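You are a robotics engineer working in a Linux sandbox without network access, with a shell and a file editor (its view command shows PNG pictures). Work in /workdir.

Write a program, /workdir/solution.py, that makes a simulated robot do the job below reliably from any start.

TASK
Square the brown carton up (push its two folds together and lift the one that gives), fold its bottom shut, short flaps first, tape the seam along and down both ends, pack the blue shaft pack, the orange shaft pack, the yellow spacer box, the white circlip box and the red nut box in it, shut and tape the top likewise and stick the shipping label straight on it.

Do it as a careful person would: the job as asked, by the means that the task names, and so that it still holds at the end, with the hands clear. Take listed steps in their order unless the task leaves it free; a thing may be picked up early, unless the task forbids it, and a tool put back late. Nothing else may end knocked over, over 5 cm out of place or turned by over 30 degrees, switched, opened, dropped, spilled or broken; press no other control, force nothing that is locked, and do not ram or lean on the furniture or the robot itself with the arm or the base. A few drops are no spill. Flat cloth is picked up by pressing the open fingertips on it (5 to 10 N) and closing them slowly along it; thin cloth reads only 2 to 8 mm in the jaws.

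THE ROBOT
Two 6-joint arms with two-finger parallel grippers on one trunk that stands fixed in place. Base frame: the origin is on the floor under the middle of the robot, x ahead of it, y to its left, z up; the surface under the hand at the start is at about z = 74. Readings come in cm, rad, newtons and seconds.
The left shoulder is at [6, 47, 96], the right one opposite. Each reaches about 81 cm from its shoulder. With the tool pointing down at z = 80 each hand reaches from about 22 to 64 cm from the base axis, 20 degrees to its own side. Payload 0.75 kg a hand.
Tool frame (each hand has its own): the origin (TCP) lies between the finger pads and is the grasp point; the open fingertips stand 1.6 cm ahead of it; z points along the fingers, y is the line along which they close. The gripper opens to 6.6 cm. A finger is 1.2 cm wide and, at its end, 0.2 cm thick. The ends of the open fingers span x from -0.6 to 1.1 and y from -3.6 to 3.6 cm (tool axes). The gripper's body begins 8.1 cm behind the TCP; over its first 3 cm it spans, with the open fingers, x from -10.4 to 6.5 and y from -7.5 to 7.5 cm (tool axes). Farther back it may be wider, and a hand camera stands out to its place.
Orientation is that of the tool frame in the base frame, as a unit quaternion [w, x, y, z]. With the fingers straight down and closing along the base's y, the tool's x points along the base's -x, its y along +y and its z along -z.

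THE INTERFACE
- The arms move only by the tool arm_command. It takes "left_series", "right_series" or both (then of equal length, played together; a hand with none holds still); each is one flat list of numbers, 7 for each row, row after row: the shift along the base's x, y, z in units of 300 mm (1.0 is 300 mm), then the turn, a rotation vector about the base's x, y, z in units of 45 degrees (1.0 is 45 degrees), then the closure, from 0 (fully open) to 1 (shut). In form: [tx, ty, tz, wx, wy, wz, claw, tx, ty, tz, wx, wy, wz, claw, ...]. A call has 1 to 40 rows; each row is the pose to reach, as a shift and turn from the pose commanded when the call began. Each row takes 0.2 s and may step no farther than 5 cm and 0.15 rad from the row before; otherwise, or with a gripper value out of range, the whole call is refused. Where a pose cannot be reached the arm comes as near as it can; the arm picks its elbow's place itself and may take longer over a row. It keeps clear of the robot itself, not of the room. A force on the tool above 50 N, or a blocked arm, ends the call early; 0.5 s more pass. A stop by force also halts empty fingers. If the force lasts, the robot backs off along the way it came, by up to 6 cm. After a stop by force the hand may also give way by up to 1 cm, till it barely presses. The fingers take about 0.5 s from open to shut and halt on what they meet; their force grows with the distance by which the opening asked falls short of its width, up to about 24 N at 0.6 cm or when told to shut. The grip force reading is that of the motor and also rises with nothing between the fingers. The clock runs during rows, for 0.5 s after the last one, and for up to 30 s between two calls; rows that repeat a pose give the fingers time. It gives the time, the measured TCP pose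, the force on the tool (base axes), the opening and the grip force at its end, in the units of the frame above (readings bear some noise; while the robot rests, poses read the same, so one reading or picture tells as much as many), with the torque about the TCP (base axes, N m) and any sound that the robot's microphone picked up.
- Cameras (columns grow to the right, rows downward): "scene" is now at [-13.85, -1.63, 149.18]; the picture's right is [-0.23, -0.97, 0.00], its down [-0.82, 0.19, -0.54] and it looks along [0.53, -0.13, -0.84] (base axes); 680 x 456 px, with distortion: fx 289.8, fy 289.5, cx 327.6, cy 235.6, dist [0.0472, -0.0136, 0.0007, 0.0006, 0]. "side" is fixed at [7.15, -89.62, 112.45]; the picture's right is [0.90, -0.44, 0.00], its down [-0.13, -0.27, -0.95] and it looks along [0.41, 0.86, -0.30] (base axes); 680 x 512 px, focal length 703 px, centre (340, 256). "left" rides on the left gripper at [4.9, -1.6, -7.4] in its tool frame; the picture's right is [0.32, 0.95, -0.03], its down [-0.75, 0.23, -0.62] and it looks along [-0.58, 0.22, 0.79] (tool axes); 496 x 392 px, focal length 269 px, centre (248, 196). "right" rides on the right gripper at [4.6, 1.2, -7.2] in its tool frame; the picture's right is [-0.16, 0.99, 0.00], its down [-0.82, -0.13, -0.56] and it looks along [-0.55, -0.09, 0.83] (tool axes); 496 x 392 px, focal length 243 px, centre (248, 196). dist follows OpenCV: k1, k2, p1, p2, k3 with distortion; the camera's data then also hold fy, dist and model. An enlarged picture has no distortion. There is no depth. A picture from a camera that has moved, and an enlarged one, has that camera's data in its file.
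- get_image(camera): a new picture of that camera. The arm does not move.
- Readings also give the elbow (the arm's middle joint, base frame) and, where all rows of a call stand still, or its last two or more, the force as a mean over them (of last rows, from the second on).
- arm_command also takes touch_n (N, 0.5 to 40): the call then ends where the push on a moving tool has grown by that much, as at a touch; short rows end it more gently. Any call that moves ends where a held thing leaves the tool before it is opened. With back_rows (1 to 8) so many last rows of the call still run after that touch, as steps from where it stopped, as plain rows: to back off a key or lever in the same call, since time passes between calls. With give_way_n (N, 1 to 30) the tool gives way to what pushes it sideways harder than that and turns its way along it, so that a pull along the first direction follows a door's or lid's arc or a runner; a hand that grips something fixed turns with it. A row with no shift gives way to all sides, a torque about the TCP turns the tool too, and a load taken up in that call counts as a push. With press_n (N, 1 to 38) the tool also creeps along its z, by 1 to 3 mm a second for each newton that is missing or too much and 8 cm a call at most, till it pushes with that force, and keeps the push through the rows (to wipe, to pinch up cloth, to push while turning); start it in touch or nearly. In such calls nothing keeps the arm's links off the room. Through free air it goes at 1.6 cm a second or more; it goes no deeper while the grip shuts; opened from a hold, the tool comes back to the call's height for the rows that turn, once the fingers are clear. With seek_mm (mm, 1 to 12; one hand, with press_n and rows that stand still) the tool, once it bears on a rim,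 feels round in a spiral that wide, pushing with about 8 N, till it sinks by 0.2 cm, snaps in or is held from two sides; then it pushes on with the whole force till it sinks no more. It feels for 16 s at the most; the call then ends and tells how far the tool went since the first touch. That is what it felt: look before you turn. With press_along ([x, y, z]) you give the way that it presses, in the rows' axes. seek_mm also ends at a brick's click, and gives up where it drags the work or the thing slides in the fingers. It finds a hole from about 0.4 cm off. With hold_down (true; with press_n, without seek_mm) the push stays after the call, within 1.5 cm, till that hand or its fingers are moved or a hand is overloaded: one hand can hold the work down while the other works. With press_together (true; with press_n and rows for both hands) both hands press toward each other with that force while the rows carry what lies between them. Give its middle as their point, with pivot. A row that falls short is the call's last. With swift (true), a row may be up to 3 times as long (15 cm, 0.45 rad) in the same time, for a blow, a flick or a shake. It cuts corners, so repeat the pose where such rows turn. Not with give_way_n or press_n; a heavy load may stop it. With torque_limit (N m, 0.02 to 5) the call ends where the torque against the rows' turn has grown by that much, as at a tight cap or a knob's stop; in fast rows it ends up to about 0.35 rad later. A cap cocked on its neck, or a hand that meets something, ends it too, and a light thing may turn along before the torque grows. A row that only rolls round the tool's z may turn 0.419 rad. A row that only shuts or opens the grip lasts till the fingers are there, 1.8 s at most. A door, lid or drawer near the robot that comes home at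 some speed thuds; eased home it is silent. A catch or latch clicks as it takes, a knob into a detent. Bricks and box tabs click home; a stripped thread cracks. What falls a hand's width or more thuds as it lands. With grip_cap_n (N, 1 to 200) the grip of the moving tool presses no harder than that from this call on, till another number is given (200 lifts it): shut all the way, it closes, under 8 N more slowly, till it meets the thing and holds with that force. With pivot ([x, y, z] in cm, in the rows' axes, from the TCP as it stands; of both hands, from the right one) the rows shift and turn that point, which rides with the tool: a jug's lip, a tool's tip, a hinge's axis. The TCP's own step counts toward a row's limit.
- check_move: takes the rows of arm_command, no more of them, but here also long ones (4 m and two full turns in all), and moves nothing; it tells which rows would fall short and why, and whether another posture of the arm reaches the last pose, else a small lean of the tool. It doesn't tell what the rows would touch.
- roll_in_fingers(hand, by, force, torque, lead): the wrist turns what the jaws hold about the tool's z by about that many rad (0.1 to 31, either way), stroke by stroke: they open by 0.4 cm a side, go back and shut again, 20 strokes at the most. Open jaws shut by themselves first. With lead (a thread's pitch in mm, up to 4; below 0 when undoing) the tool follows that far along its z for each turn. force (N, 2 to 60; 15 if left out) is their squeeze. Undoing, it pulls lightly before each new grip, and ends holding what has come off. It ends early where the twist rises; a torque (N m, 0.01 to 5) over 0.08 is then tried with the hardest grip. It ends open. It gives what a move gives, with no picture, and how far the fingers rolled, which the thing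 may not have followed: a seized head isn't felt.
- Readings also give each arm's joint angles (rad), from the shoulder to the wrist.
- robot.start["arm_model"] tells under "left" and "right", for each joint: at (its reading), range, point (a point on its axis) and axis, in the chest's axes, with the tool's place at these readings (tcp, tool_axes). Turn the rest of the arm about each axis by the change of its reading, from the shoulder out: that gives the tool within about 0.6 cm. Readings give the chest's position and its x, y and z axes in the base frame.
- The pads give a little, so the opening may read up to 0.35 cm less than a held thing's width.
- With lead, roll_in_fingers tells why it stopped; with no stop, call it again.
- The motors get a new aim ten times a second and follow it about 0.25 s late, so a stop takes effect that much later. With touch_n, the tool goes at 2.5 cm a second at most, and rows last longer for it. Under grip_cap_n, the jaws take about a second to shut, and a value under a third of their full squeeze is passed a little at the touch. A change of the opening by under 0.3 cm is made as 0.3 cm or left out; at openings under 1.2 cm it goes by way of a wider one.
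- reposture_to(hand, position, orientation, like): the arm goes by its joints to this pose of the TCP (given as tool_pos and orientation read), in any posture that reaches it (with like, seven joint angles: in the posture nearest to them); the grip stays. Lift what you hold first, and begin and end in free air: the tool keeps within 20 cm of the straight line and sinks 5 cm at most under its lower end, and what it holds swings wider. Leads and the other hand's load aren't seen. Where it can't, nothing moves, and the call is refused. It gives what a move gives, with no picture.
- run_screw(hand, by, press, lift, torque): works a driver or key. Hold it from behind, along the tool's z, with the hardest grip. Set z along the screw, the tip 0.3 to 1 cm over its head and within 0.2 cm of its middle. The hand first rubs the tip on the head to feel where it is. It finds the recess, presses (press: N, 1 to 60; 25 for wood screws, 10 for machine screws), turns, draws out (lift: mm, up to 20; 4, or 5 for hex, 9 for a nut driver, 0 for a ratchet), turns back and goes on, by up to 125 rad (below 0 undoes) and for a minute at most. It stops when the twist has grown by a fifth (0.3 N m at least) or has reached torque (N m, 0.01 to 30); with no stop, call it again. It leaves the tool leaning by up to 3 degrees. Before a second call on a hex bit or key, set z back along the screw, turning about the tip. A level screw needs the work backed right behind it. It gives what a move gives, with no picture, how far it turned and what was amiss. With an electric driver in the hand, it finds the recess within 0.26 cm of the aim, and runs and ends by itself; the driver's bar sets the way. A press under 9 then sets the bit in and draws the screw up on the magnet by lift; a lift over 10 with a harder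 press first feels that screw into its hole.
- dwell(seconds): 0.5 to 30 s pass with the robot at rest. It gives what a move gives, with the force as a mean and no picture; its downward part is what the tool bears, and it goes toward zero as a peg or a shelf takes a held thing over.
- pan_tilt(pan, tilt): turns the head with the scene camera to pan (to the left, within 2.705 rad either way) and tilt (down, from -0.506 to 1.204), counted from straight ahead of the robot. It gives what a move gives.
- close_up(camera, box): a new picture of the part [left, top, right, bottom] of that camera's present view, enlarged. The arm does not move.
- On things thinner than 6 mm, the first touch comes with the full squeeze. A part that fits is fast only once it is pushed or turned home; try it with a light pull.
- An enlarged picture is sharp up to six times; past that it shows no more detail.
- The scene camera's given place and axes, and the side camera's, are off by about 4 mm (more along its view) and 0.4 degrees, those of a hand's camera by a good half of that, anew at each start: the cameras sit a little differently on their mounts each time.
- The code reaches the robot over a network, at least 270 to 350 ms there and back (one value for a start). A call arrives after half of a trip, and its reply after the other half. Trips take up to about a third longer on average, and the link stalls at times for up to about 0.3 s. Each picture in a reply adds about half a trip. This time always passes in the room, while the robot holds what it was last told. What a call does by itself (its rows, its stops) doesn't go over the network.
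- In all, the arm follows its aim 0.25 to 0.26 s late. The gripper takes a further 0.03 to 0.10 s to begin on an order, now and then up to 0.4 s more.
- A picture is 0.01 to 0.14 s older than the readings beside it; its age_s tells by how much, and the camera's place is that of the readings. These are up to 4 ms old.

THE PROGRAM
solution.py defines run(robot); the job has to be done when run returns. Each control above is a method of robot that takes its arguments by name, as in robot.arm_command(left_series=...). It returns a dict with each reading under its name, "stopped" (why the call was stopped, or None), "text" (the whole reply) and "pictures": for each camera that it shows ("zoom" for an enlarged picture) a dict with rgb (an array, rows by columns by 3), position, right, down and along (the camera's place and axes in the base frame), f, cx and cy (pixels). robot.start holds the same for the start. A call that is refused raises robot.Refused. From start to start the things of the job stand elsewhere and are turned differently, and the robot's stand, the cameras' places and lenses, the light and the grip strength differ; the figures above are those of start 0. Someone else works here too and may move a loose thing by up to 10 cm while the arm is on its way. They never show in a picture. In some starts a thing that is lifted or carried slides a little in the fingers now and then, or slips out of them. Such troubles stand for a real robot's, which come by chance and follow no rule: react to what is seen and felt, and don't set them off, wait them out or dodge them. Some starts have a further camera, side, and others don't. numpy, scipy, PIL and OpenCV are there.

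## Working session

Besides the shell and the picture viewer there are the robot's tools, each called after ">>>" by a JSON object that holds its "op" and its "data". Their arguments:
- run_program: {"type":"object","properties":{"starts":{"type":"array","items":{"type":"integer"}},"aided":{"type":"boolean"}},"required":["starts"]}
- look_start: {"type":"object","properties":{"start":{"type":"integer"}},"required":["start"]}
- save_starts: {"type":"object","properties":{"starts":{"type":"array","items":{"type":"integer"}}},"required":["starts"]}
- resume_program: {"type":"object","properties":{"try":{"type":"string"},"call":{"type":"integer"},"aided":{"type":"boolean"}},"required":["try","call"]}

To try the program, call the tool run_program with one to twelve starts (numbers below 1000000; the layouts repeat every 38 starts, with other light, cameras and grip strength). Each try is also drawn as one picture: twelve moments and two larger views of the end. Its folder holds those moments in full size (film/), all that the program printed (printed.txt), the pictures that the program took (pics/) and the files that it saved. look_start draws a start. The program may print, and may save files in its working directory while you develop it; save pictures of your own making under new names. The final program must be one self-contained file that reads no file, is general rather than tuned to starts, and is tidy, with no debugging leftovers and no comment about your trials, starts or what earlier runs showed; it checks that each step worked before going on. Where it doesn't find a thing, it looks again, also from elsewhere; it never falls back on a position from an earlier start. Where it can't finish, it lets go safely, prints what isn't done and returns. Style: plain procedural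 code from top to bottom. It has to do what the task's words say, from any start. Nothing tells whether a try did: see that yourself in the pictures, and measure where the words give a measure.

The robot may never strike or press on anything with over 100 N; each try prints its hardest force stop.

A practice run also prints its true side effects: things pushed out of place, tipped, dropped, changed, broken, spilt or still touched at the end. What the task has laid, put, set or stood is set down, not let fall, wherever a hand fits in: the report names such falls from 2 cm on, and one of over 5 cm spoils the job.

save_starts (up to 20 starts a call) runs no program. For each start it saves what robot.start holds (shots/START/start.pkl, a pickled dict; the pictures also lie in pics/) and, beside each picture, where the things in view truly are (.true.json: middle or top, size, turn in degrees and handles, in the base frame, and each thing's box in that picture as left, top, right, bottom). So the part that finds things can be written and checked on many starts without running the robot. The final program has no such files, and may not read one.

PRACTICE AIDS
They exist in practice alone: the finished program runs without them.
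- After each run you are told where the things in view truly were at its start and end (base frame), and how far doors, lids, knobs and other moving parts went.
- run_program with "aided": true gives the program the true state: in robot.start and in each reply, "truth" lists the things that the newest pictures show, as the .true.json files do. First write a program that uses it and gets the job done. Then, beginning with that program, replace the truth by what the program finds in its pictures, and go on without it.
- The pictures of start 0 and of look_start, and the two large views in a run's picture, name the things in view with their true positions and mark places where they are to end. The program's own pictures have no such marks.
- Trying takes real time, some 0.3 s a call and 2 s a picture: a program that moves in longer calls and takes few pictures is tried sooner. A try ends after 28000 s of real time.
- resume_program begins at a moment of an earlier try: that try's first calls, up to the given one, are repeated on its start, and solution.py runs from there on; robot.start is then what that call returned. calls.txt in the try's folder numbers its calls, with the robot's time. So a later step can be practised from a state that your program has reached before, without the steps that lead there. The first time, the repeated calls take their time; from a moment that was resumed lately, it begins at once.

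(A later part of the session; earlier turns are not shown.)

```bash
cd /workdir && wc -l prog/*.py && cat prog/a_core.py
```

```text
  536 prog/a_core.py
   54 prog/b_look.py
  114 prog/c_outline.py
  162 prog/d_things.py
   79 prog/dev.py
  151 prog/e_calibrate.py
  154 prog/f_square.py
   84 prog/g_carry.py
   79 prog/h_shut.py
  113 prog/i_take.py
   94 prog/j_tape.py
   47 prog/k_flip.py
  182 prog/l_pack.py
 1849 total
"""Squares a carton up, shuts and tapes its bottom, packs it, shuts and tapes its top, and labels it.

Lengths are in cm, forces in newtons and angles in degrees, but joint angles in rad.
A hand's pose is (point between the fingertips, tool axes as columns, opening).
A carton's axes are u (along it, toward the right arm), w (across it, away from the robot) and Z.
"""
import functools
import itertools
import re

import cv2
import numpy as np
from scipy.optimize import least_squares
from scipy.spatial import cKDTree
from scipy.spatial.transform import Rotation

X, Y, Z = np.eye(3)
FLAT = np.array([1.0, 1.0, 0.0])
CUBE = np.array(list(itertools.product((-1.0, 1.0), repeat=3)))
HANDS = ("left", "right")
OTHER = {"left": "right", "right": "left"}
SIDE = {"left": 1.0, "right": -1.0}

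link = {}     # the robot and its latest readings
arms = {}     # for each hand: where it was sent, how it is calibrated and what it holds
world = {}    # what has been found out about the workplace
things = {}   # where each thing was last seen, as a block: (middle, axes, half sizes)
solids = {}   # what the arms keep clear of: name -> list of blocks


class Trouble(Exception):
    """A step did not work out."""


# ------------------------------------------------------------------ geometry

def unit(v):
    return np.asarray(v, float) / np.linalg.norm(v, axis=-1, keepdims=True)


def length(v):
    return np.linalg.norm(v, axis=-1)


def cos_sin(angle):
    return np.cos(np.radians(angle)), np.sin(np.radians(angle))


def matrix_of(rotation_vector):
    return Rotation.from_rotvec(rotation_vector).as_matrix()


def vector_of(rotation_matrix):
    return Rotation.from_matrix(rotation_matrix).as_rotvec()


def turn(axis, angle):
    return matrix_of(unit(axis) * np.radians(angle))


def angle_between(a, b):
    """Angle in rad between two sets of axes."""
    return np.arccos(np.clip(((a * b).sum((-1, -2)) - 1) / 2, -1, 1))


def heading(yaw):
    return np.array([*cos_sin(yaw), 0.0])


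def yaw_of(direction):
    return np.degrees(np.arctan2(direction[1], direction[0]))


def corners_of(middle, axes, half):
    return middle + CUBE * half @ axes.T


def in_frame(frame, tip, fingers, opening):
    """A pose that is given in the own frame of a thing."""
    return frame[0] + frame[1] @ tip, frame[1] @ fingers, opening


def lean(toward, angle):
    """Straight down, swung toward a level direction."""
    c, s = cos_sin(angle)
    return s * unit(toward) - c * Z


def tool(z, x=None, y=None):
    """Tool axes with the fingers along z and with x or y as near as can be to the one given."""
    z = unit(z)
    x = unit(np.cross(y, z) if x is None else x - z * (z @ x))
    return np.column_stack([x, np.cross(z, x), z])


# ------------------------------------------------------------------ the arms' model

UPPER_ARM, FOREARM, ELBOW_KINK = 30.59, 30.0, 0.196
TCP_TO_TIP = np.array([0.25, 0.0, 1.6])
WRIST_TO_TIP = TCP_TO_TIP + 19.97 * Z
FULL_OPENING = 6.6
JOINT_LOW = np.array([-3.054, -1.815, 0.58, -3.054, -1.832, -3.054])
JOINT_HIGH = np.array([3.054, 1.221, 3.0, 3.054, 2.199, 3.054])
JOINT_STIFFNESS = np.array([200.0, 250.0, 420.0, 110.0, 200.0, 20.0])
AS_BUILT = np.zeros(11)   # a calibration: six joint offsets, the shoulder's shift and its tilt

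# Balls (x, y, z from the fingertips, radius) that fill a finger and the rest of the hand.
FINGER_BALLS = np.array([[0, 0.2, -0.4, 0.45], [0, 0.6, -2.6, 1.0], [-0.2, 1.1, -5.2, 1.7], [-0.2, 1.2, -7.8, 2.2]])
HAND_BALLS = np.array([[x, y, -11.0, 1.35] for x in (-2.2, 1.8) for y in (-6.2, -2.1, 2.1, 6.2)]
                      + [[4.6, -1.2, -9.6, 1.6], [4.6, 1.2, -9.6, 1.6], [-9.3, 0, -13.2, 3.0], [-4.5, 0, -15.5, 3.0],
                         [0, 0, -14.5, 3.3], [0, 0, -18.0, 3.3], [0, 0, -21.6, 3.5]])
FOREARM_BALLS = np.array([[0.22, 5.0], [0.45, 3.5], [0.65, 3.0], [0.82, 3.0], [1.0, 4.0]])   # share of the way to the elbow, radius


def shoulder(hand):
    return np.array([6.0, 47.0 * SIDE[hand], 96.0])


def joint_turn(axis, angles):
    i, j = (axis + 1) % 3, (axis + 2) % 3
    m = np.zeros(np.shape(angles) + (3, 3))
    m[..., axis, axis] = 1
    m[..., i, i] = m[..., j, j] = np.cos(angles)
    m[..., j, i] = np.sin(angles)
    m[..., i, j] = -m[..., j, i]
    return m


def arm_points(hand, joints, calibration=None):
    """Fingertip point, tool axes, wrist and elbow for one posture or for rows of postures."""
    cal = arms[hand]["calibration"] if calibration is None else calibration
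    q = np.moveaxis(joints + cal[:6], -1, 0)
    waist = matrix_of([cal[9], cal[10], 0]) @ joint_turn(2, -SIDE[hand] * q[0])
    elbow = shoulder(hand) + cal[6:9] + (waist @ joint_turn(1, q[1] + ELBOW_KINK))[..., 2] * UPPER_ARM
    forearm = waist @ joint_turn(1, q[1] + q[2])
    wrist = elbow + forearm[..., 2] * FOREARM
    axes = forearm @ joint_turn(2, -SIDE[hand] * q[3]) @ joint_turn(1, q[4]) @ joint_turn(2, -SIDE[hand] * q[5])
    return wrist + axes @ WRIST_TO_TIP, axes, wrist, elbow


def postures_for(hand, tips, axes):
    """Both wrist postures for each of n poses (n, 2, 6); too far a pose gives a straight elbow."""
    cal, sign = arms[hand]["calibration"], -SIDE[hand]
    base = matrix_of([cal[9], cal[10], 0])
    out = (tips - axes @ WRIST_TO_TIP - shoulder(hand) - cal[6:9]) @ base
    reach = np.clip(length(out), 1.0, UPPER_ARM + FOREARM - 1e-6)
    azimuth, slope = np.arctan2(out[:, 1], out[:, 0]), np.arctan2(length(out[:, :2]), out[:, 2])
    upper = slope - np.arccos((UPPER_ARM ** 2 + reach ** 2 - FOREARM ** 2) / (2 * UPPER_ARM * reach)) - ELBOW_KINK
    fore = slope + np.arccos((FOREARM ** 2 + reach ** 2 - UPPER_ARM ** 2) / (2 * FOREARM * reach))
    m = np.swapaxes(base @ joint_turn(2, azimuth) @ joint_turn(1, fore), 1, 2) @ axes
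    both = [[sign * azimuth, upper, fore - upper, sign * np.arctan2(flip * m[:, 1, 2], flip * m[:, 0, 2]),
             flip * np.arccos(np.clip(m[:, 2, 2], -1, 1)), sign * np.arctan2(flip * m[:, 2, 1], -flip * m[:, 2, 0])]
            for flip in (1, -1)]
    return (np.moveaxis(np.array(both), -1, 0) - cal[:6] + np.pi) % (2 * np.pi) - np.pi


def joint_margin(joints):
    return np.minimum(joints - JOINT_LOW, JOINT_HIGH - joints).min(-1)


def point_rates(hand, joints, offset):
    """A point that rides on the tool, and how far it goes per rad of each joint (n, 3, 6)."""
    tips, axes = arm_points(hand, joints[:, None] + 1e-5 * np.eye(7, 6))[:2]
    points = tips + axes @ offset
    return points[:, 6], np.swapaxes(points[:, :6] - points[:, 6:], 1, 2) / 1e-5


def arm_balls(hand, joints, opening, loaded=True):
    """Middles (n, k, 3) and radii (k) of balls that fill the hand, what it holds and the forearm."""
    tips, axes, wrist, elbow = arm_points(hand, joints)
    finger = FINGER_BALLS + [0, opening / 2, 0, 0]
    balls = np.vstack([finger, finger * [1, -1, 1, 1], HAND_BALLS] + [arms[hand]["load"]] * loaded)
    on_hand = tips[:, None] + balls[:, :3] @ np.swapaxes(axes, 1, 2)
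    on_forearm = wrist[:, None] + FOREARM_BALLS[:, :1] * (elbow - wrist)[:, None]
    return np.concatenate([on_hand, on_forearm], 1), np.r_[balls[:, 3], FOREARM_BALLS[:, 1]]


def gap_to(points, blocks):
    """How far each point is from the nearest of the blocks; below zero inside."""
    if not blocks:
        return np.full(np.shape(points)[:-1], np.inf)
    middles, axes, halves = (np.array(part, float) for part in zip(*blocks))
    beyond = np.abs((np.reshape(points, (1, -1, 3)) - middles[:, None]) @ axes) - halves[:, None]
    return (length(np.maximum(beyond, 0)) + np.minimum(beyond.max(-1), 0)).min(0).reshape(np.shape(points)[:-1])


def strength_to_spare(hand, tips, axes, weight):
    """The shoulder cannot hold a heavy load far out. This counts as a gap, which shrinks toward that limit."""
    lever = length((tips - 0.75 * axes @ WRIST_TO_TIP - shoulder(hand)) * FLAT)
    return 2.5 * (77 - 4 * weight - lever)


def clearance(hand, joints, opening, ignore=()):
    """For each posture, the least gap between the arm and the table, the robot and all solids."""
    points, radii = arm_balls(hand, joints, opening)
    x, y, z = np.moveaxis(points, -1, 0)
    platform = np.hypot(np.maximum(x - 18, 0), np.maximum(z - 83.5, 0))
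    turrets = np.hypot(np.maximum(np.hypot(x - 6, np.abs(y) - 47) - 8.7, 0), np.maximum(z - 98, 0))
    gaps = [platform - 1.2, turrets - 1.2, gap_to(points, [block for name in solids if name not in ignore for block in solids[name]])]
    if "table" not in ignore:
        gaps.append(z - world["table"])
    if OTHER[hand] not in ignore:
        other = arms[OTHER[hand]]
        others, other_radii = arm_balls(OTHER[hand], other["joints"][None], other["opening"])
        squares = (points ** 2).sum(-1)[..., None] + (others[0] ** 2).sum(-1) - 2 * points @ others[0].T
        gaps.append((np.sqrt(np.abs(squares)) - other_radii).min(-1))
    return np.minimum((np.min(gaps, 0) - radii).min(-1), strength_to_spare(hand, *arm_points(hand, joints)[:2], arms[hand]["weight"]))


# ------------------------------------------------------------------ talking to the robot

def ask(control, **arguments):
    reply = getattr(link["robot"], control)(**arguments)
    dev_reply(control, reply)  # dev
    if "left_tool_pos" in reply:
        link["readings"] = {key: value for key, value in reply.items() if key.startswith(HANDS)}
    link["sounds"] += " ".join(re.findall(r"heard.*", reply["text"]))
    return reply


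def reading(hand, name):
    return np.array(link["readings"][f"{hand}_{name}"], float)


def joints_now(hand):
    return np.delete(reading(hand, "joint angles"), 2)


def pose_now(hand):
    return arm_points(hand, joints_now(hand))[:2]


def pose_sent(hand):
    return (*arm_points(hand, arms[hand]["joints"])[:2], arms[hand]["opening"])


def as_command(hand, joints):
    """The TCP pose that the robot has to be told in order to aim its motors at these joint angles."""
    tips, axes = arm_points(hand, joints, AS_BUILT)[:2]
    return tips - axes @ TCP_TO_TIP, axes


def joint_lag(hand, joints, way):
    """How far weight and friction leave each joint from its aim, by the way (-1 to 1) that it last turned."""
    levers = -point_rates(hand, np.atleast_2d(joints), -15 * Z)[1][:, 2].reshape(joints.shape)
    falling = [3.5, 4.2, 11.6, 5.7, 6.4, 3.3] + levers * [0, 0.86, 0.12, 1.3, 0.6, 0]
    rising = [-3.9, -9.3, -7.7, -4.4, -4.6, -4.3] + levers * [0, 0.27, 0.13, 1.2, 0.5, 0]
    return (falling * (1 - way) + rising * (1 + way)) / 2000


def restate_command(hand):
    """Makes the commanded pose known exactly, as it is not after a stop. The hand must be in free air."""
    arm = arms[hand]
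    aim = arm["joints"] - joint_lag(hand, arm["joints"], arm["way"])
    point, axes = as_command(hand, aim)
    try:
        reply = ask("reposture_to", hand=hand, position=point.tolist(), like=np.insert(aim, 2, 0).tolist(),
                    orientation=np.roll(Rotation.from_matrix(axes).as_quat(), 1).tolist())
    except link["robot"].Refused:
        return
    if reply["stopped"]:
        take_stock(hand)
    else:
        arm.update(command=(point, axes), exact=True)


def take_stock(hand):
    """After a stop the arm is told to stay where it is."""
    joints, way = joints_now(hand), np.zeros(6)
    arms[hand].update(joints=joints, way=way, push=np.zeros(3), exact=False,
                      command=as_command(hand, joints - joint_lag(hand, joints, way)))


def between(rows, places):
    """Rows read off at fractional row numbers."""
    low = np.minimum(places.astype(int), len(rows) - 2)
    share = (places - low).reshape((-1,) + (1,) * (rows.ndim - 1))
    return rows[low] * (1 - share) + rows[low + 1] * share


def split_steps(sizes):
    """Fractional row numbers that cut each step into as many parts as its size asks for."""
    return np.concatenate([[0.0]] + [k + np.arange(1, n + 1) / n for k, n in enumerate(sizes.astype(int) + 1)])


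def keep_point_straight(hand, joints, places):
    """In-between postures whose first three joints keep the hand's working point on its straight line."""
    offset = arms[hand]["working point"]
    wanted = between(point_rates(hand, joints, offset)[0], places)
    joints = between(joints, places)
    for _ in range(5):
        points, rates = point_rates(hand, joints, offset)
        rates_t = np.swapaxes(rates[..., :3], 1, 2)
        joints[:, :3] += np.linalg.solve(rates_t @ rates[..., :3] + np.eye(3), rates_t @ (wanted - points)[..., None])[..., 0]
    return joints


def motor_rows(hand, joints, openings, push):
    """Rows of: motor aims, joints, ways of turning, push and opening."""
    arm = arms[hand]
    ways = [arm["way"]]
    for change in np.diff(joints, axis=0):
        ways.append(np.clip(ways[-1] + change / 0.003, -1, 1))
    pushes = np.linspace(arm["push"], arm["push"] if push is None else push, len(joints))
    torques = (np.einsum("ni,nij->nj", pushes, point_rates(hand, joints, arm["working point"])[1])
               + arm["weight"] * point_rates(hand, joints, arm["weight point"])[1][:, 2])
    bend = torques / 100 / JOINT_STIFFNESS
    return np.column_stack([joints - joint_lag(hand, joints, np.array(ways)) + bend, joints, ways, pushes, openings])


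def follow(paths, push=None, **options):
    """Takes the arms along {hand: (rows of joints, openings)}, which begin where they stand.

    push is {hand: force}: what the hand is to exert by the end, and from then on.
    """
    places = split_steps(np.max([np.abs(np.diff(joints, axis=0)).max(1) for joints, _ in paths.values()], 0) / 0.13)
    rows = {hand: motor_rows(hand, keep_point_straight(hand, joints, places), between(openings, places), (push or {}).get(hand))
            for hand, (joints, openings) in paths.items()}
    sizes = []
    for hand in paths:
        points, axes = as_command(hand, rows[hand][:, :6])
        points[0], axes[0] = arms[hand]["command"]
        sizes += [length(np.diff(points, axis=0)) / 4.6, angle_between(axes[1:], axes[:-1]) / 0.14]
    places = split_steps(np.max(sizes, 0))[1:]
    rows = {hand: between(rows[hand], places) for hand in paths}
    done = 0
    while done < len(places):
        commands = {hand: as_command(hand, rows[hand][done:done + 40, :6]) for hand in paths}
        near = np.all([angle_between(commands[hand][1], arms[hand]["command"][1]) < 2.9 for hand in paths], 0)
        count = len(near) if near.all() else int(near.argmin())
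        series = {}
        for hand, (points, axes) in commands.items():
            point, start = arms[hand]["command"]
            closure = np.clip(1 - rows[hand][done:done + 40, 21] / FULL_OPENING, 0, 1)
            table = np.column_stack([(points - point) / 30, vector_of(axes @ start.T) / (np.pi / 4), closure])
            series[f"{hand}_series"] = table[:count].ravel().tolist()
        reply = ask("arm_command", **series, **options)
        stop = reply["stopped"] or ("a pose was out of reach" if "out of reach" in reply["text"] else "")
        count = min([count] + [int(row) for row in re.findall(r"in row (\d+)", stop)])
        done += count
        for hand, (points, axes) in commands.items():
            row = rows[hand][done - 1]
            arms[hand].update(command=(points[count - 1], axes[count - 1]), joints=row[6:12], way=row[12:18], push=row[18:21], opening=row[21])
            dev_moved(hand, row, stop, options)  # dev
            if stop:
                take_stock(hand)
        if "left the tool" in stop and not any(arms[hand]["holds"] and f"{hand} hand" in stop for hand in paths):
            rest = {hand: (np.vstack([arms[hand]["joints"], rows[hand][done - 1:, 6:12]]),
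                           np.r_[arms[hand]["opening"], rows[hand][done - 1:, 21]]) for hand in paths}
            return follow(rest, {hand: rows[hand][-1, 18:21] for hand in paths}, **options)
        if stop:
            raise Trouble(stop)


# ------------------------------------------------------------------ moving

def waypoints(routes, step=2.0, swing=7.0):
    """Cuts {hand: poses} into equally many short steps: {hand: (points, axes, openings)}."""
    counts = [max(max(length(poses[k + 1][0] - poses[k][0]) / step, np.degrees(angle_between(poses[k + 1][1], poses[k][1])) / swing)
                  for poses in routes.values()) for k in range(len(next(iter(routes.values()))) - 1)]
    places = split_steps(np.array(counts) * 0.999)
    low = np.minimum(places.astype(int), len(counts) - 1)
    cut = {}
    for hand, poses in routes.items():
        points, axes, openings = (np.array(part, float) for part in zip(*poses))
        turns = vector_of(axes[1:] @ np.swapaxes(axes[:-1], 1, 2))
        cut[hand] = (between(points, places), matrix_of(turns[low] * (places - low)[:, None]) @ axes[low], between(openings, places))
    return cut


def joint_path(hand, points, axes, start=None, slack=6.0):
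    """The smoothest rows of joints through the waypoints, or None.

    The wrist may change over to its other posture where that turns the tool off its course by less than slack.
    """
    options = postures_for(hand, points, axes)
    margins = joint_margin(options)
    unfit = np.where(margins < 0.015, np.inf, np.maximum(0.15 - margins, 0))
    if np.isinf(unfit[1:].min(1)).any():
        return None
    before, after = options[:-1, :, None], options[1:, None]
    halfway = arm_points(hand, (before + after) / 2)[1]
    off = np.degrees(angle_between(halfway, axes[:-1, None, None]) + angle_between(halfway, axes[1:, None, None])
                     - angle_between(axes[:-1], axes[1:])[:, None, None]) / 2
    steps = np.where(off > slack, np.inf, np.abs(after - before).sum(-1) + 0.2 * off)
    if start is None:
        total = unfit[0] + 0.2 * np.abs(options[0] - arms[hand]["joints"]).sum(-1)
    else:
        total = np.where(np.arange(2) == np.abs(options[0] - start).sum(-1).argmin(), 0.0, np.inf)
    came_from = []
    for k in range(len(steps)):
        sums = total[:, None] + steps[k]
        came_from.append(sums.argmin(0))
        total = sums.min(0) + unfit[k + 1]
    if np.isinf(total.min()):
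        return None
    choices = [total.argmin()]
    for origin in came_from[::-1]:
        choices.append(origin[choices[-1]])
    joints = options[np.arange(len(options)), choices[::-1]]
    if start is not None:
        joints[0] = start
    return joints


def room_along(hand, poses, ignore=(), slack=6.0):
    """The least gap that the arm would have on straight lines through the poses; -99 if it cannot follow them."""
    points, axes, openings = waypoints({hand: poses + poses[-1:]}, 3.0, 10.0)[hand]
    joints = joint_path(hand, points, axes, slack=slack)
    return -99.0 if joints is None else clearance(hand, joints, openings.max(), ignore).min()


def most_room(hand, options, route, ignore=(), enough=1.5):
    """The first of the options whose route(*option) leaves the arm enough room, or else the one that leaves most: (room, option)."""
    rooms = []
    for option in options:
        rooms.append((room_along(hand, route(*option), ignore), option))
        if rooms[-1][0] >= enough:
            break
    return max(rooms, key=lambda pair: pair[0])


def roomiest(hand, options, route, ignore=()):
    room, option = most_room(hand, options, route, ignore)
    note("roomiest", hand, room, option)  # dev
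    if room < -1:
        raise Trouble(f"the {hand} hand has no room")
    return option


def move(step=2.0, swing=7.0, hold=0, slack=6.0, push=None, options=None, **goals):
    """Straight moves of one hand or both through lists of poses, step cm and swing degrees to a row at most."""
    routes = {hand: [pose_sent(hand)] + poses for hand, poses in goals.items()}
    longest = max(map(len, routes.values())) + hold
    cut = waypoints({hand: poses + poses[-1:] * (longest - len(poses)) for hand, poses in routes.items()}, step, swing)
    paths = {hand: (joint_path(hand, points, axes, arms[hand]["joints"], slack), openings) for hand, (points, axes, openings) in cut.items()}
    for hand, (joints, _) in paths.items():
        if joints is None:
            dev_unreachable(hand, cut[hand])  # dev
            raise Trouble(f"the {hand} arm does not reach")
    follow(paths, push, **(options or {}))


def shifted(hand, shift, opening=None):
    """The pose that a hand was sent to, shifted."""
    point, axes, present = pose_sent(hand)
    return point + shift, axes, present if opening is None else opening


def set_jaws(opening, hands, squeeze=200):
    rows = 5 if squeeze < 24 else 3
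    move(hold=rows, options={"grip_cap_n": squeeze}, **{hand: [shifted(hand, 0, opening)] for hand in hands})


def exert(**pushes):
    """Lets hands that touch something push on it with these forces."""
    move(hold=4, push=pushes, **{hand: [pose_sent(hand)] for hand in pushes})


def joint_line(corners):
    corners = np.array(corners)
    return between(corners, split_steps(np.abs(np.diff(corners, axis=0) * [1.5, 1.5, 1.2, 1, 1, 1]).max(1) / 0.12))


def raised(hand, joints, up, back):
    """A posture with the wrist higher and nearer to the shoulder, and the hand turned much as before."""
    tip, axes, wrist, _ = arm_points(hand, joints)
    options = postures_for(hand, (tip + up * Z - back * unit((wrist - shoulder(hand)) * FLAT))[None], axes[None])[0]
    return np.clip(options[np.abs(options - joints).sum(1).argmin()], JOINT_LOW + 0.05, JOINT_HIGH - 0.05)


def travel_to_posture(hand, goal, opening):
    """Goes through free air to a posture, by way of one or two higher ones where something is in between."""
    arm = arms[hand]
    start, widest = arm["joints"], max(opening, arm["opening"])
    if np.allclose(start, goal, atol=1e-3) and opening == arm["opening"]:
        return
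    ends = clearance(hand, np.array([start, goal]), widest)
    if not arm["exact"] and ends[0] > 2.5:
        restate_command(hand)
    chance = np.random.default_rng(0)
    candidates = [[start, goal]]
    for size in np.linspace(6, 30, 150):
        first, second = (raised(hand, end, *chance.uniform([0, -0.3], 1) * size) for end in (start, goal))
        middle = raised(hand, start + (goal - start) * chance.uniform(0, 1, 6), *chance.uniform([0, -0.5], 1) * size)
        candidates += [[start, middle, goal], [start, first, second, goal], [start, first, middle, second, goal]]
    candidates.sort(key=lambda corners: np.abs(np.diff(corners, axis=0)).max(1).sum())
    for wanted in (3.0, 1.2):
        for corners in candidates:
            joints = joint_line(corners)
            rows = np.arange(len(joints))
            needed = np.minimum(wanted, np.minimum(ends[0] + 0.4 * rows, ends[1] + 0.4 * rows[::-1]) - 0.6)
            gaps = clearance(hand, joints, widest)
            if (gaps >= needed).all():
                strides = length(np.diff(arm_points(hand, joints)[0], axis=0))
                joints = between(joints, split_steps(strides / np.maximum(np.minimum(gaps[:-1], gaps[1:]) / 2, 1.5)))
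                openings = np.interp(np.arange(len(joints)), [0, min(4, len(joints) - 1)], [arm["opening"], opening])
                follow({hand: (joints, openings)})
                if not arm["exact"] or np.abs(joints_now(hand) - goal).max() > 0.5:
                    restate_command(hand)
                return
    note("no way", hand, start, goal, ends)  # dev
    raise Trouble(f"the {hand} arm finds no free way")


def travel(hand, poses, slack=6.0):
    """Goes through free air to the first pose, in a posture from which the others can be followed."""
    points, axes, _ = waypoints({hand: poses + poses[-1:]}, 3.0, 10.0)[hand]
    joints = joint_path(hand, points, axes, slack=slack)
    if joints is None:
        dev_unreachable(hand, (points, axes))  # dev
        raise Trouble(f"the {hand} arm does not reach")
    travel_to_posture(hand, joints[0], poses[0][2])


def park(hand):
    """Takes an arm out of the scene camera's view of the table."""
    travel_to_posture(hand, np.array([-0.25, -0.5, 1.75, 0.0, 1.3, 0.0]), arms[hand]["opening"])


def let_go_of_load(hand):
    arms[hand].update({"holds": None, "load": np.zeros((0, 4)), "working point": np.zeros(3), "weight point": np.zeros(3), "weight": 0.0})


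def wake_up(robot):
    for table in (link, arms, world, things, solids):
        table.clear()
    link.update(robot=robot, sounds="", readings={key: value for key, value in robot.start.items() if key.startswith(HANDS)})
    world.update({"table": 74.0, "table felt": False, "camera": np.zeros(6), "casts": {}, "upper flaps": OPEN, "lower flaps": OPEN})
    for hand in HANDS:
        arms[hand] = {"calibration": AS_BUILT, "opening": FULL_OPENING}
        let_go_of_load(hand)
        take_stock(hand)
        restate_command(hand)
    for hand in HANDS:
        park(hand)
```

```bash
cd /workdir && cat prog/d_things.py
```

```text
# ------------------------------------------------------------------ finding the things

PACKS = ("blue shaft pack", "orange shaft pack")
BOXES = ("yellow spacer box", "white circlip box", "red nut box")
CARTON, GUN, LABEL = "brown carton", "red tape gun", "white shipping label"
HALF_SIZES = {**dict.fromkeys(PACKS, (12.3, 1.5, 1.4)), **dict.fromkeys(BOXES, (3.72, 2.5, 1.87)),
              CARTON: (21.5, 13.1, 0.77), GUN: (15.35, 6.25, 2.9), LABEL: (5.7, 3.8, 0.01)}
FEEDER_HEIGHT = 7.5
WORK_AREA = (np.array([49.0, -14.0, 78.0]), np.eye(3), np.array([30.0, 72.0, 9.0]))
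HALF_LENGTH, HALF_WIDTH, BOARD, FLAP = 13.5, 8.0, 0.4, 8.0   # the carton's inside, its board and its flaps
HINGE_HEIGHTS = (5.1, 4.7, 5.1, 4.7)                         # above the walls' middle: near, right, far and left flap
OPEN, SHUT = (0, 0, 0, 0), (90, 90, 90, 90)                  # the angles of these flaps
MAT = 0.2
GUN_HUB = np.array([3.95, 1.05, 0.0])


def carton_blocks(middle, axes, upper, lower, corner_angle=90.0):
    """Each wall with its upper and its lower flap; upper and lower give the flaps' angles."""
    slant, blocks = heading(corner_angle), []
    for k, (along, hinge) in enumerate(zip((X, slant, -X, -slant), HINGE_HEIGHTS)):
        half, out = (HALF_LENGTH, HALF_WIDTH)[k % 2], np.array([along[1], -along[0], 0])
        centre = (-HALF_WIDTH * slant, HALF_LENGTH * X, HALF_WIDTH * slant, -HALF_LENGTH * X)[k] + BOARD / 2 * out
        blocks.append((centre, [along, out, Z], [half, BOARD / 2, hinge]))
        for up, angle in ((Z, upper[k]), (-Z, lower[k])):
            c, s = cos_sin(angle)
            blocks.append((centre + hinge * up + (FLAP / 2 - 0.1) * (c * up - s * out), [along, c * out + s * up, c * up - s * out],
                           [half - 0.3, BOARD / 2, FLAP / 2 + 0.1]))
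    return [(middle + axes @ centre, axes @ np.transpose(rows), np.array(half)) for centre, rows, half in blocks]


def as_parts(blocks):
    return [corners_of(*block) for block in blocks]


def gun_blocks(middle, axes):
    """The tape gun's handle, head and roll. Its x points to its head."""
    blocks = [([-8.15, -1.8, 0], 0, [6.6, 1.5, 1.3]), ([12, -3.6, 0], 0, [3.7, 2.8, 2.9])]
    blocks += [(GUN_HUB, yaw, [5.4, 2.2, 2.9]) for yaw in (0, 45, 90, 135)]
    return [(middle + axes @ centre, axes @ turn(Z, yaw), np.array(half)) for centre, yaw, half in blocks]


def gun_parts(middle, axes):
    """The tape gun's red parts: its handle and the hub of its roll."""
    rim = np.array([heading(angle) for angle in range(0, 360, 20)])
    handle = [[x, -1.8 + i * y, j * z] for x in (-14.7, -1.6) for y, z in ((1.5, 0.8), (1.0, 1.3)) for i in (-1, 1) for j in (-1, 1)]
    return [middle + np.array(part) @ axes.T for part in (handle, GUN_HUB + 2.5 * Z + 3.75 * rim)]


def as_block(name, numbers):
    """Middle, axes and half sizes of a thing on the table, from its x, y, yaw, scale and extra height."""
    x, y, yaw, scale, lift = numbers
    half = scale * np.array(HALF_SIZES[name])
    return np.array([x, y, world["table"] + lift + (FEEDER_HEIGHT if name == LABEL else half[2])]), turn(Z, yaw), half


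def looks_of(name, block):
    """The shapes that a thing's colour may take. Of a white box, any side may be as dark as the table."""
    middle, axes, _ = block
    corners = corners_of(*block)
    if name == CARTON:
        return [as_parts(carton_blocks(middle, axes @ turn(X, 90), OPEN, OPEN, 2.0))]
    if name == GUN:
        return [gun_parts(middle, axes)]
    if name == "white circlip box":
        return [[corners[[1, 3, 5, 7] + feet]] for feet in ([0, 2, 4, 6], [], [0, 2], [0, 4])]
    return [[corners]]


def sightings(name, view):
    """Fits of a thing to each patch of its colour in the work area: (merit, agreement, share seen, numbers)."""
    hidden = hidden_part(view, as_parts(solids.get(CARTON, []) if name != CARTON else []))
    spread = np.array([3, 3, 30, 0.03 if name in BOXES else 1e-4, 1e-4 if world["table felt"] else 1.0])
    anchor = np.vstack(looks_of(name, as_block(name, [0, 0, 0, 1, 0]))[0][:1 if name == GUN else None]).mean(0)
    others = [block for other in PACKS + BOXES + (LABEL,) if other != name for block in solids.get(other, [])]
    for mask in colour_masks(view, name.split()[0]):
        edges = edge_pixels(mask, hidden)
        for contour in cv2.findContours(mask, cv2.RETR_EXTERNAL, cv2.CHAIN_APPROX_SIMPLE)[0]:
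            if cv2.contourArea(contour) < 100:
                continue
            spot = point_at(view, np.array(cv2.minAreaRect(contour)[0]), anchor[2])
            area = cv2.contourArea(cv2.convexHull(contour)) / pixels_per_cm(view, spot) ** 2
            if not 5 < area < 12 * np.prod(HALF_SIZES[name][:2]) or gap_to(spot, [WORK_AREA]) > 0 or gap_to(spot, others) < 0.5:
                continue
            guesses = [[*(spot - turn(Z, yaw) @ anchor)[:2], yaw, 1, 0] for yaw in range(-180, 180, 12)]
            if name in things and gap_to(spot, [things[name]]) < 1:
                guesses.append([*things[name][0][:2], yaw_of(things[name][1][:, 0]), 1, 0])
            for k in range(len(looks_of(name, as_block(name, guesses[0])))):
                numbers, agreement, seen = fit_outline(view, edges, hidden, lambda n: looks_of(name, as_block(name, n))[k], guesses, spread)
                yield agreement ** 2 * seen * area ** 0.15, agreement, seen, numbers


def note_place(name, block):
    things[name] = middle, axes, _ = block
    solids[name] = gun_blocks(middle, axes) if name == GUN else [block]
    if name == LABEL:
        solids[name].append((middle + axes @ [2.6, 0, -FEEDER_HEIGHT / 2], axes, np.array([6, 6, FEEDER_HEIGHT / 2])))


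def spotted(name, view, least_seen):
    """Looks for a thing in one view and, if enough of its outline shows, notes where it is."""
    fits = [fit for fit in sightings(name, view) if fit[1] > 0.7 and fit[2] > least_seen]
    dev_view("spot_" + name.split()[0] + name.split()[-1], view)  # dev
    if not fits:
        note("not spotted", name, view["camera"])  # dev
        return False
    numbers = max(fits, key=lambda fit: fit[0])[3]
    if name != GUN and heading(numbers[2]) @ (X if name == LABEL else -Y) < 0:
        numbers[2] += 180
    note_place(name, as_block(name, numbers))
    dev_spotted(name, view, max(fits, key=lambda fit: fit[0])[1:])  # dev
    return True


def look_around(pan=-0.15):
    """Turns the head to the work area and gives views of its left, middle and right part."""
    ask("pan_tilt", pan=pan, tilt=0.85)
    look("scene")
    middle, axes, half = WORK_AREA
    return [look_closely(corners_of(middle + y * Y, axes, [half[0] - 4, half[1] - 42, 0]), 0) for y in (0, 40, -40)]


def searched_out(name, views):
    """Looks closely at the likeliest patches in wide views until one of them is the thing."""
    fits = sorted((fit for view in views for fit in sightings(name, view)), key=lambda fit: -fit[0])
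    tried = []
    for block in (as_block(name, fit[3]) for fit in fits):
        if len(tried) < 4 and all(length(block[0] - place) > 6 for place in tried):
            tried.append(block[0])
            if spotted(name, look_closely(corners_of(*block), 5), 0.6):
                return True
    return False


def peek(hand, target):
    """Brings a hand's camera above a point and gives its view, or None where the arm cannot get there."""
    away = unit((target - shoulder(hand)) * FLAT)
    for back, height, angle in itertools.product((4, 10, 16), (20, 27), (-15, 0, 15)):
        pose = (target - back * away + height * Z, tool(lean(away, angle), x=-away), FULL_OPENING)
        if room_along(hand, [pose]) > 3:
            travel(hand, [pose])
            return look(hand)
    return None


def find(name):
    """Finds a thing on the table, where it was last seen or elsewhere, and gives its middle, axes and half sizes."""
    if name in things and spotted(name, look_closely(corners_of(*things[name]), 5), 0.6):
        return things[name]
    free_hands = [hand for hand in HANDS if not arms[hand]["holds"]]
    spots = [things[name][0]] if name in things else []
    for pan in (-0.15, 0.1):
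        for spot in spots:
            hand = min(free_hands, key=lambda hand: length(spot - shoulder(hand)))
            view = peek(hand, spot)
            if view and spotted(name, view, 0.5):
                return things[name]
        for hand in free_hands:
            park(hand)
        if searched_out(name, look_around(pan)):
            return things[name]
        spots = [np.array([x, y, world["table"]]) for y in (35, 8, -18, -45) for x in (32, 60)]
    raise Trouble(f"the {name} is not to be found")
```

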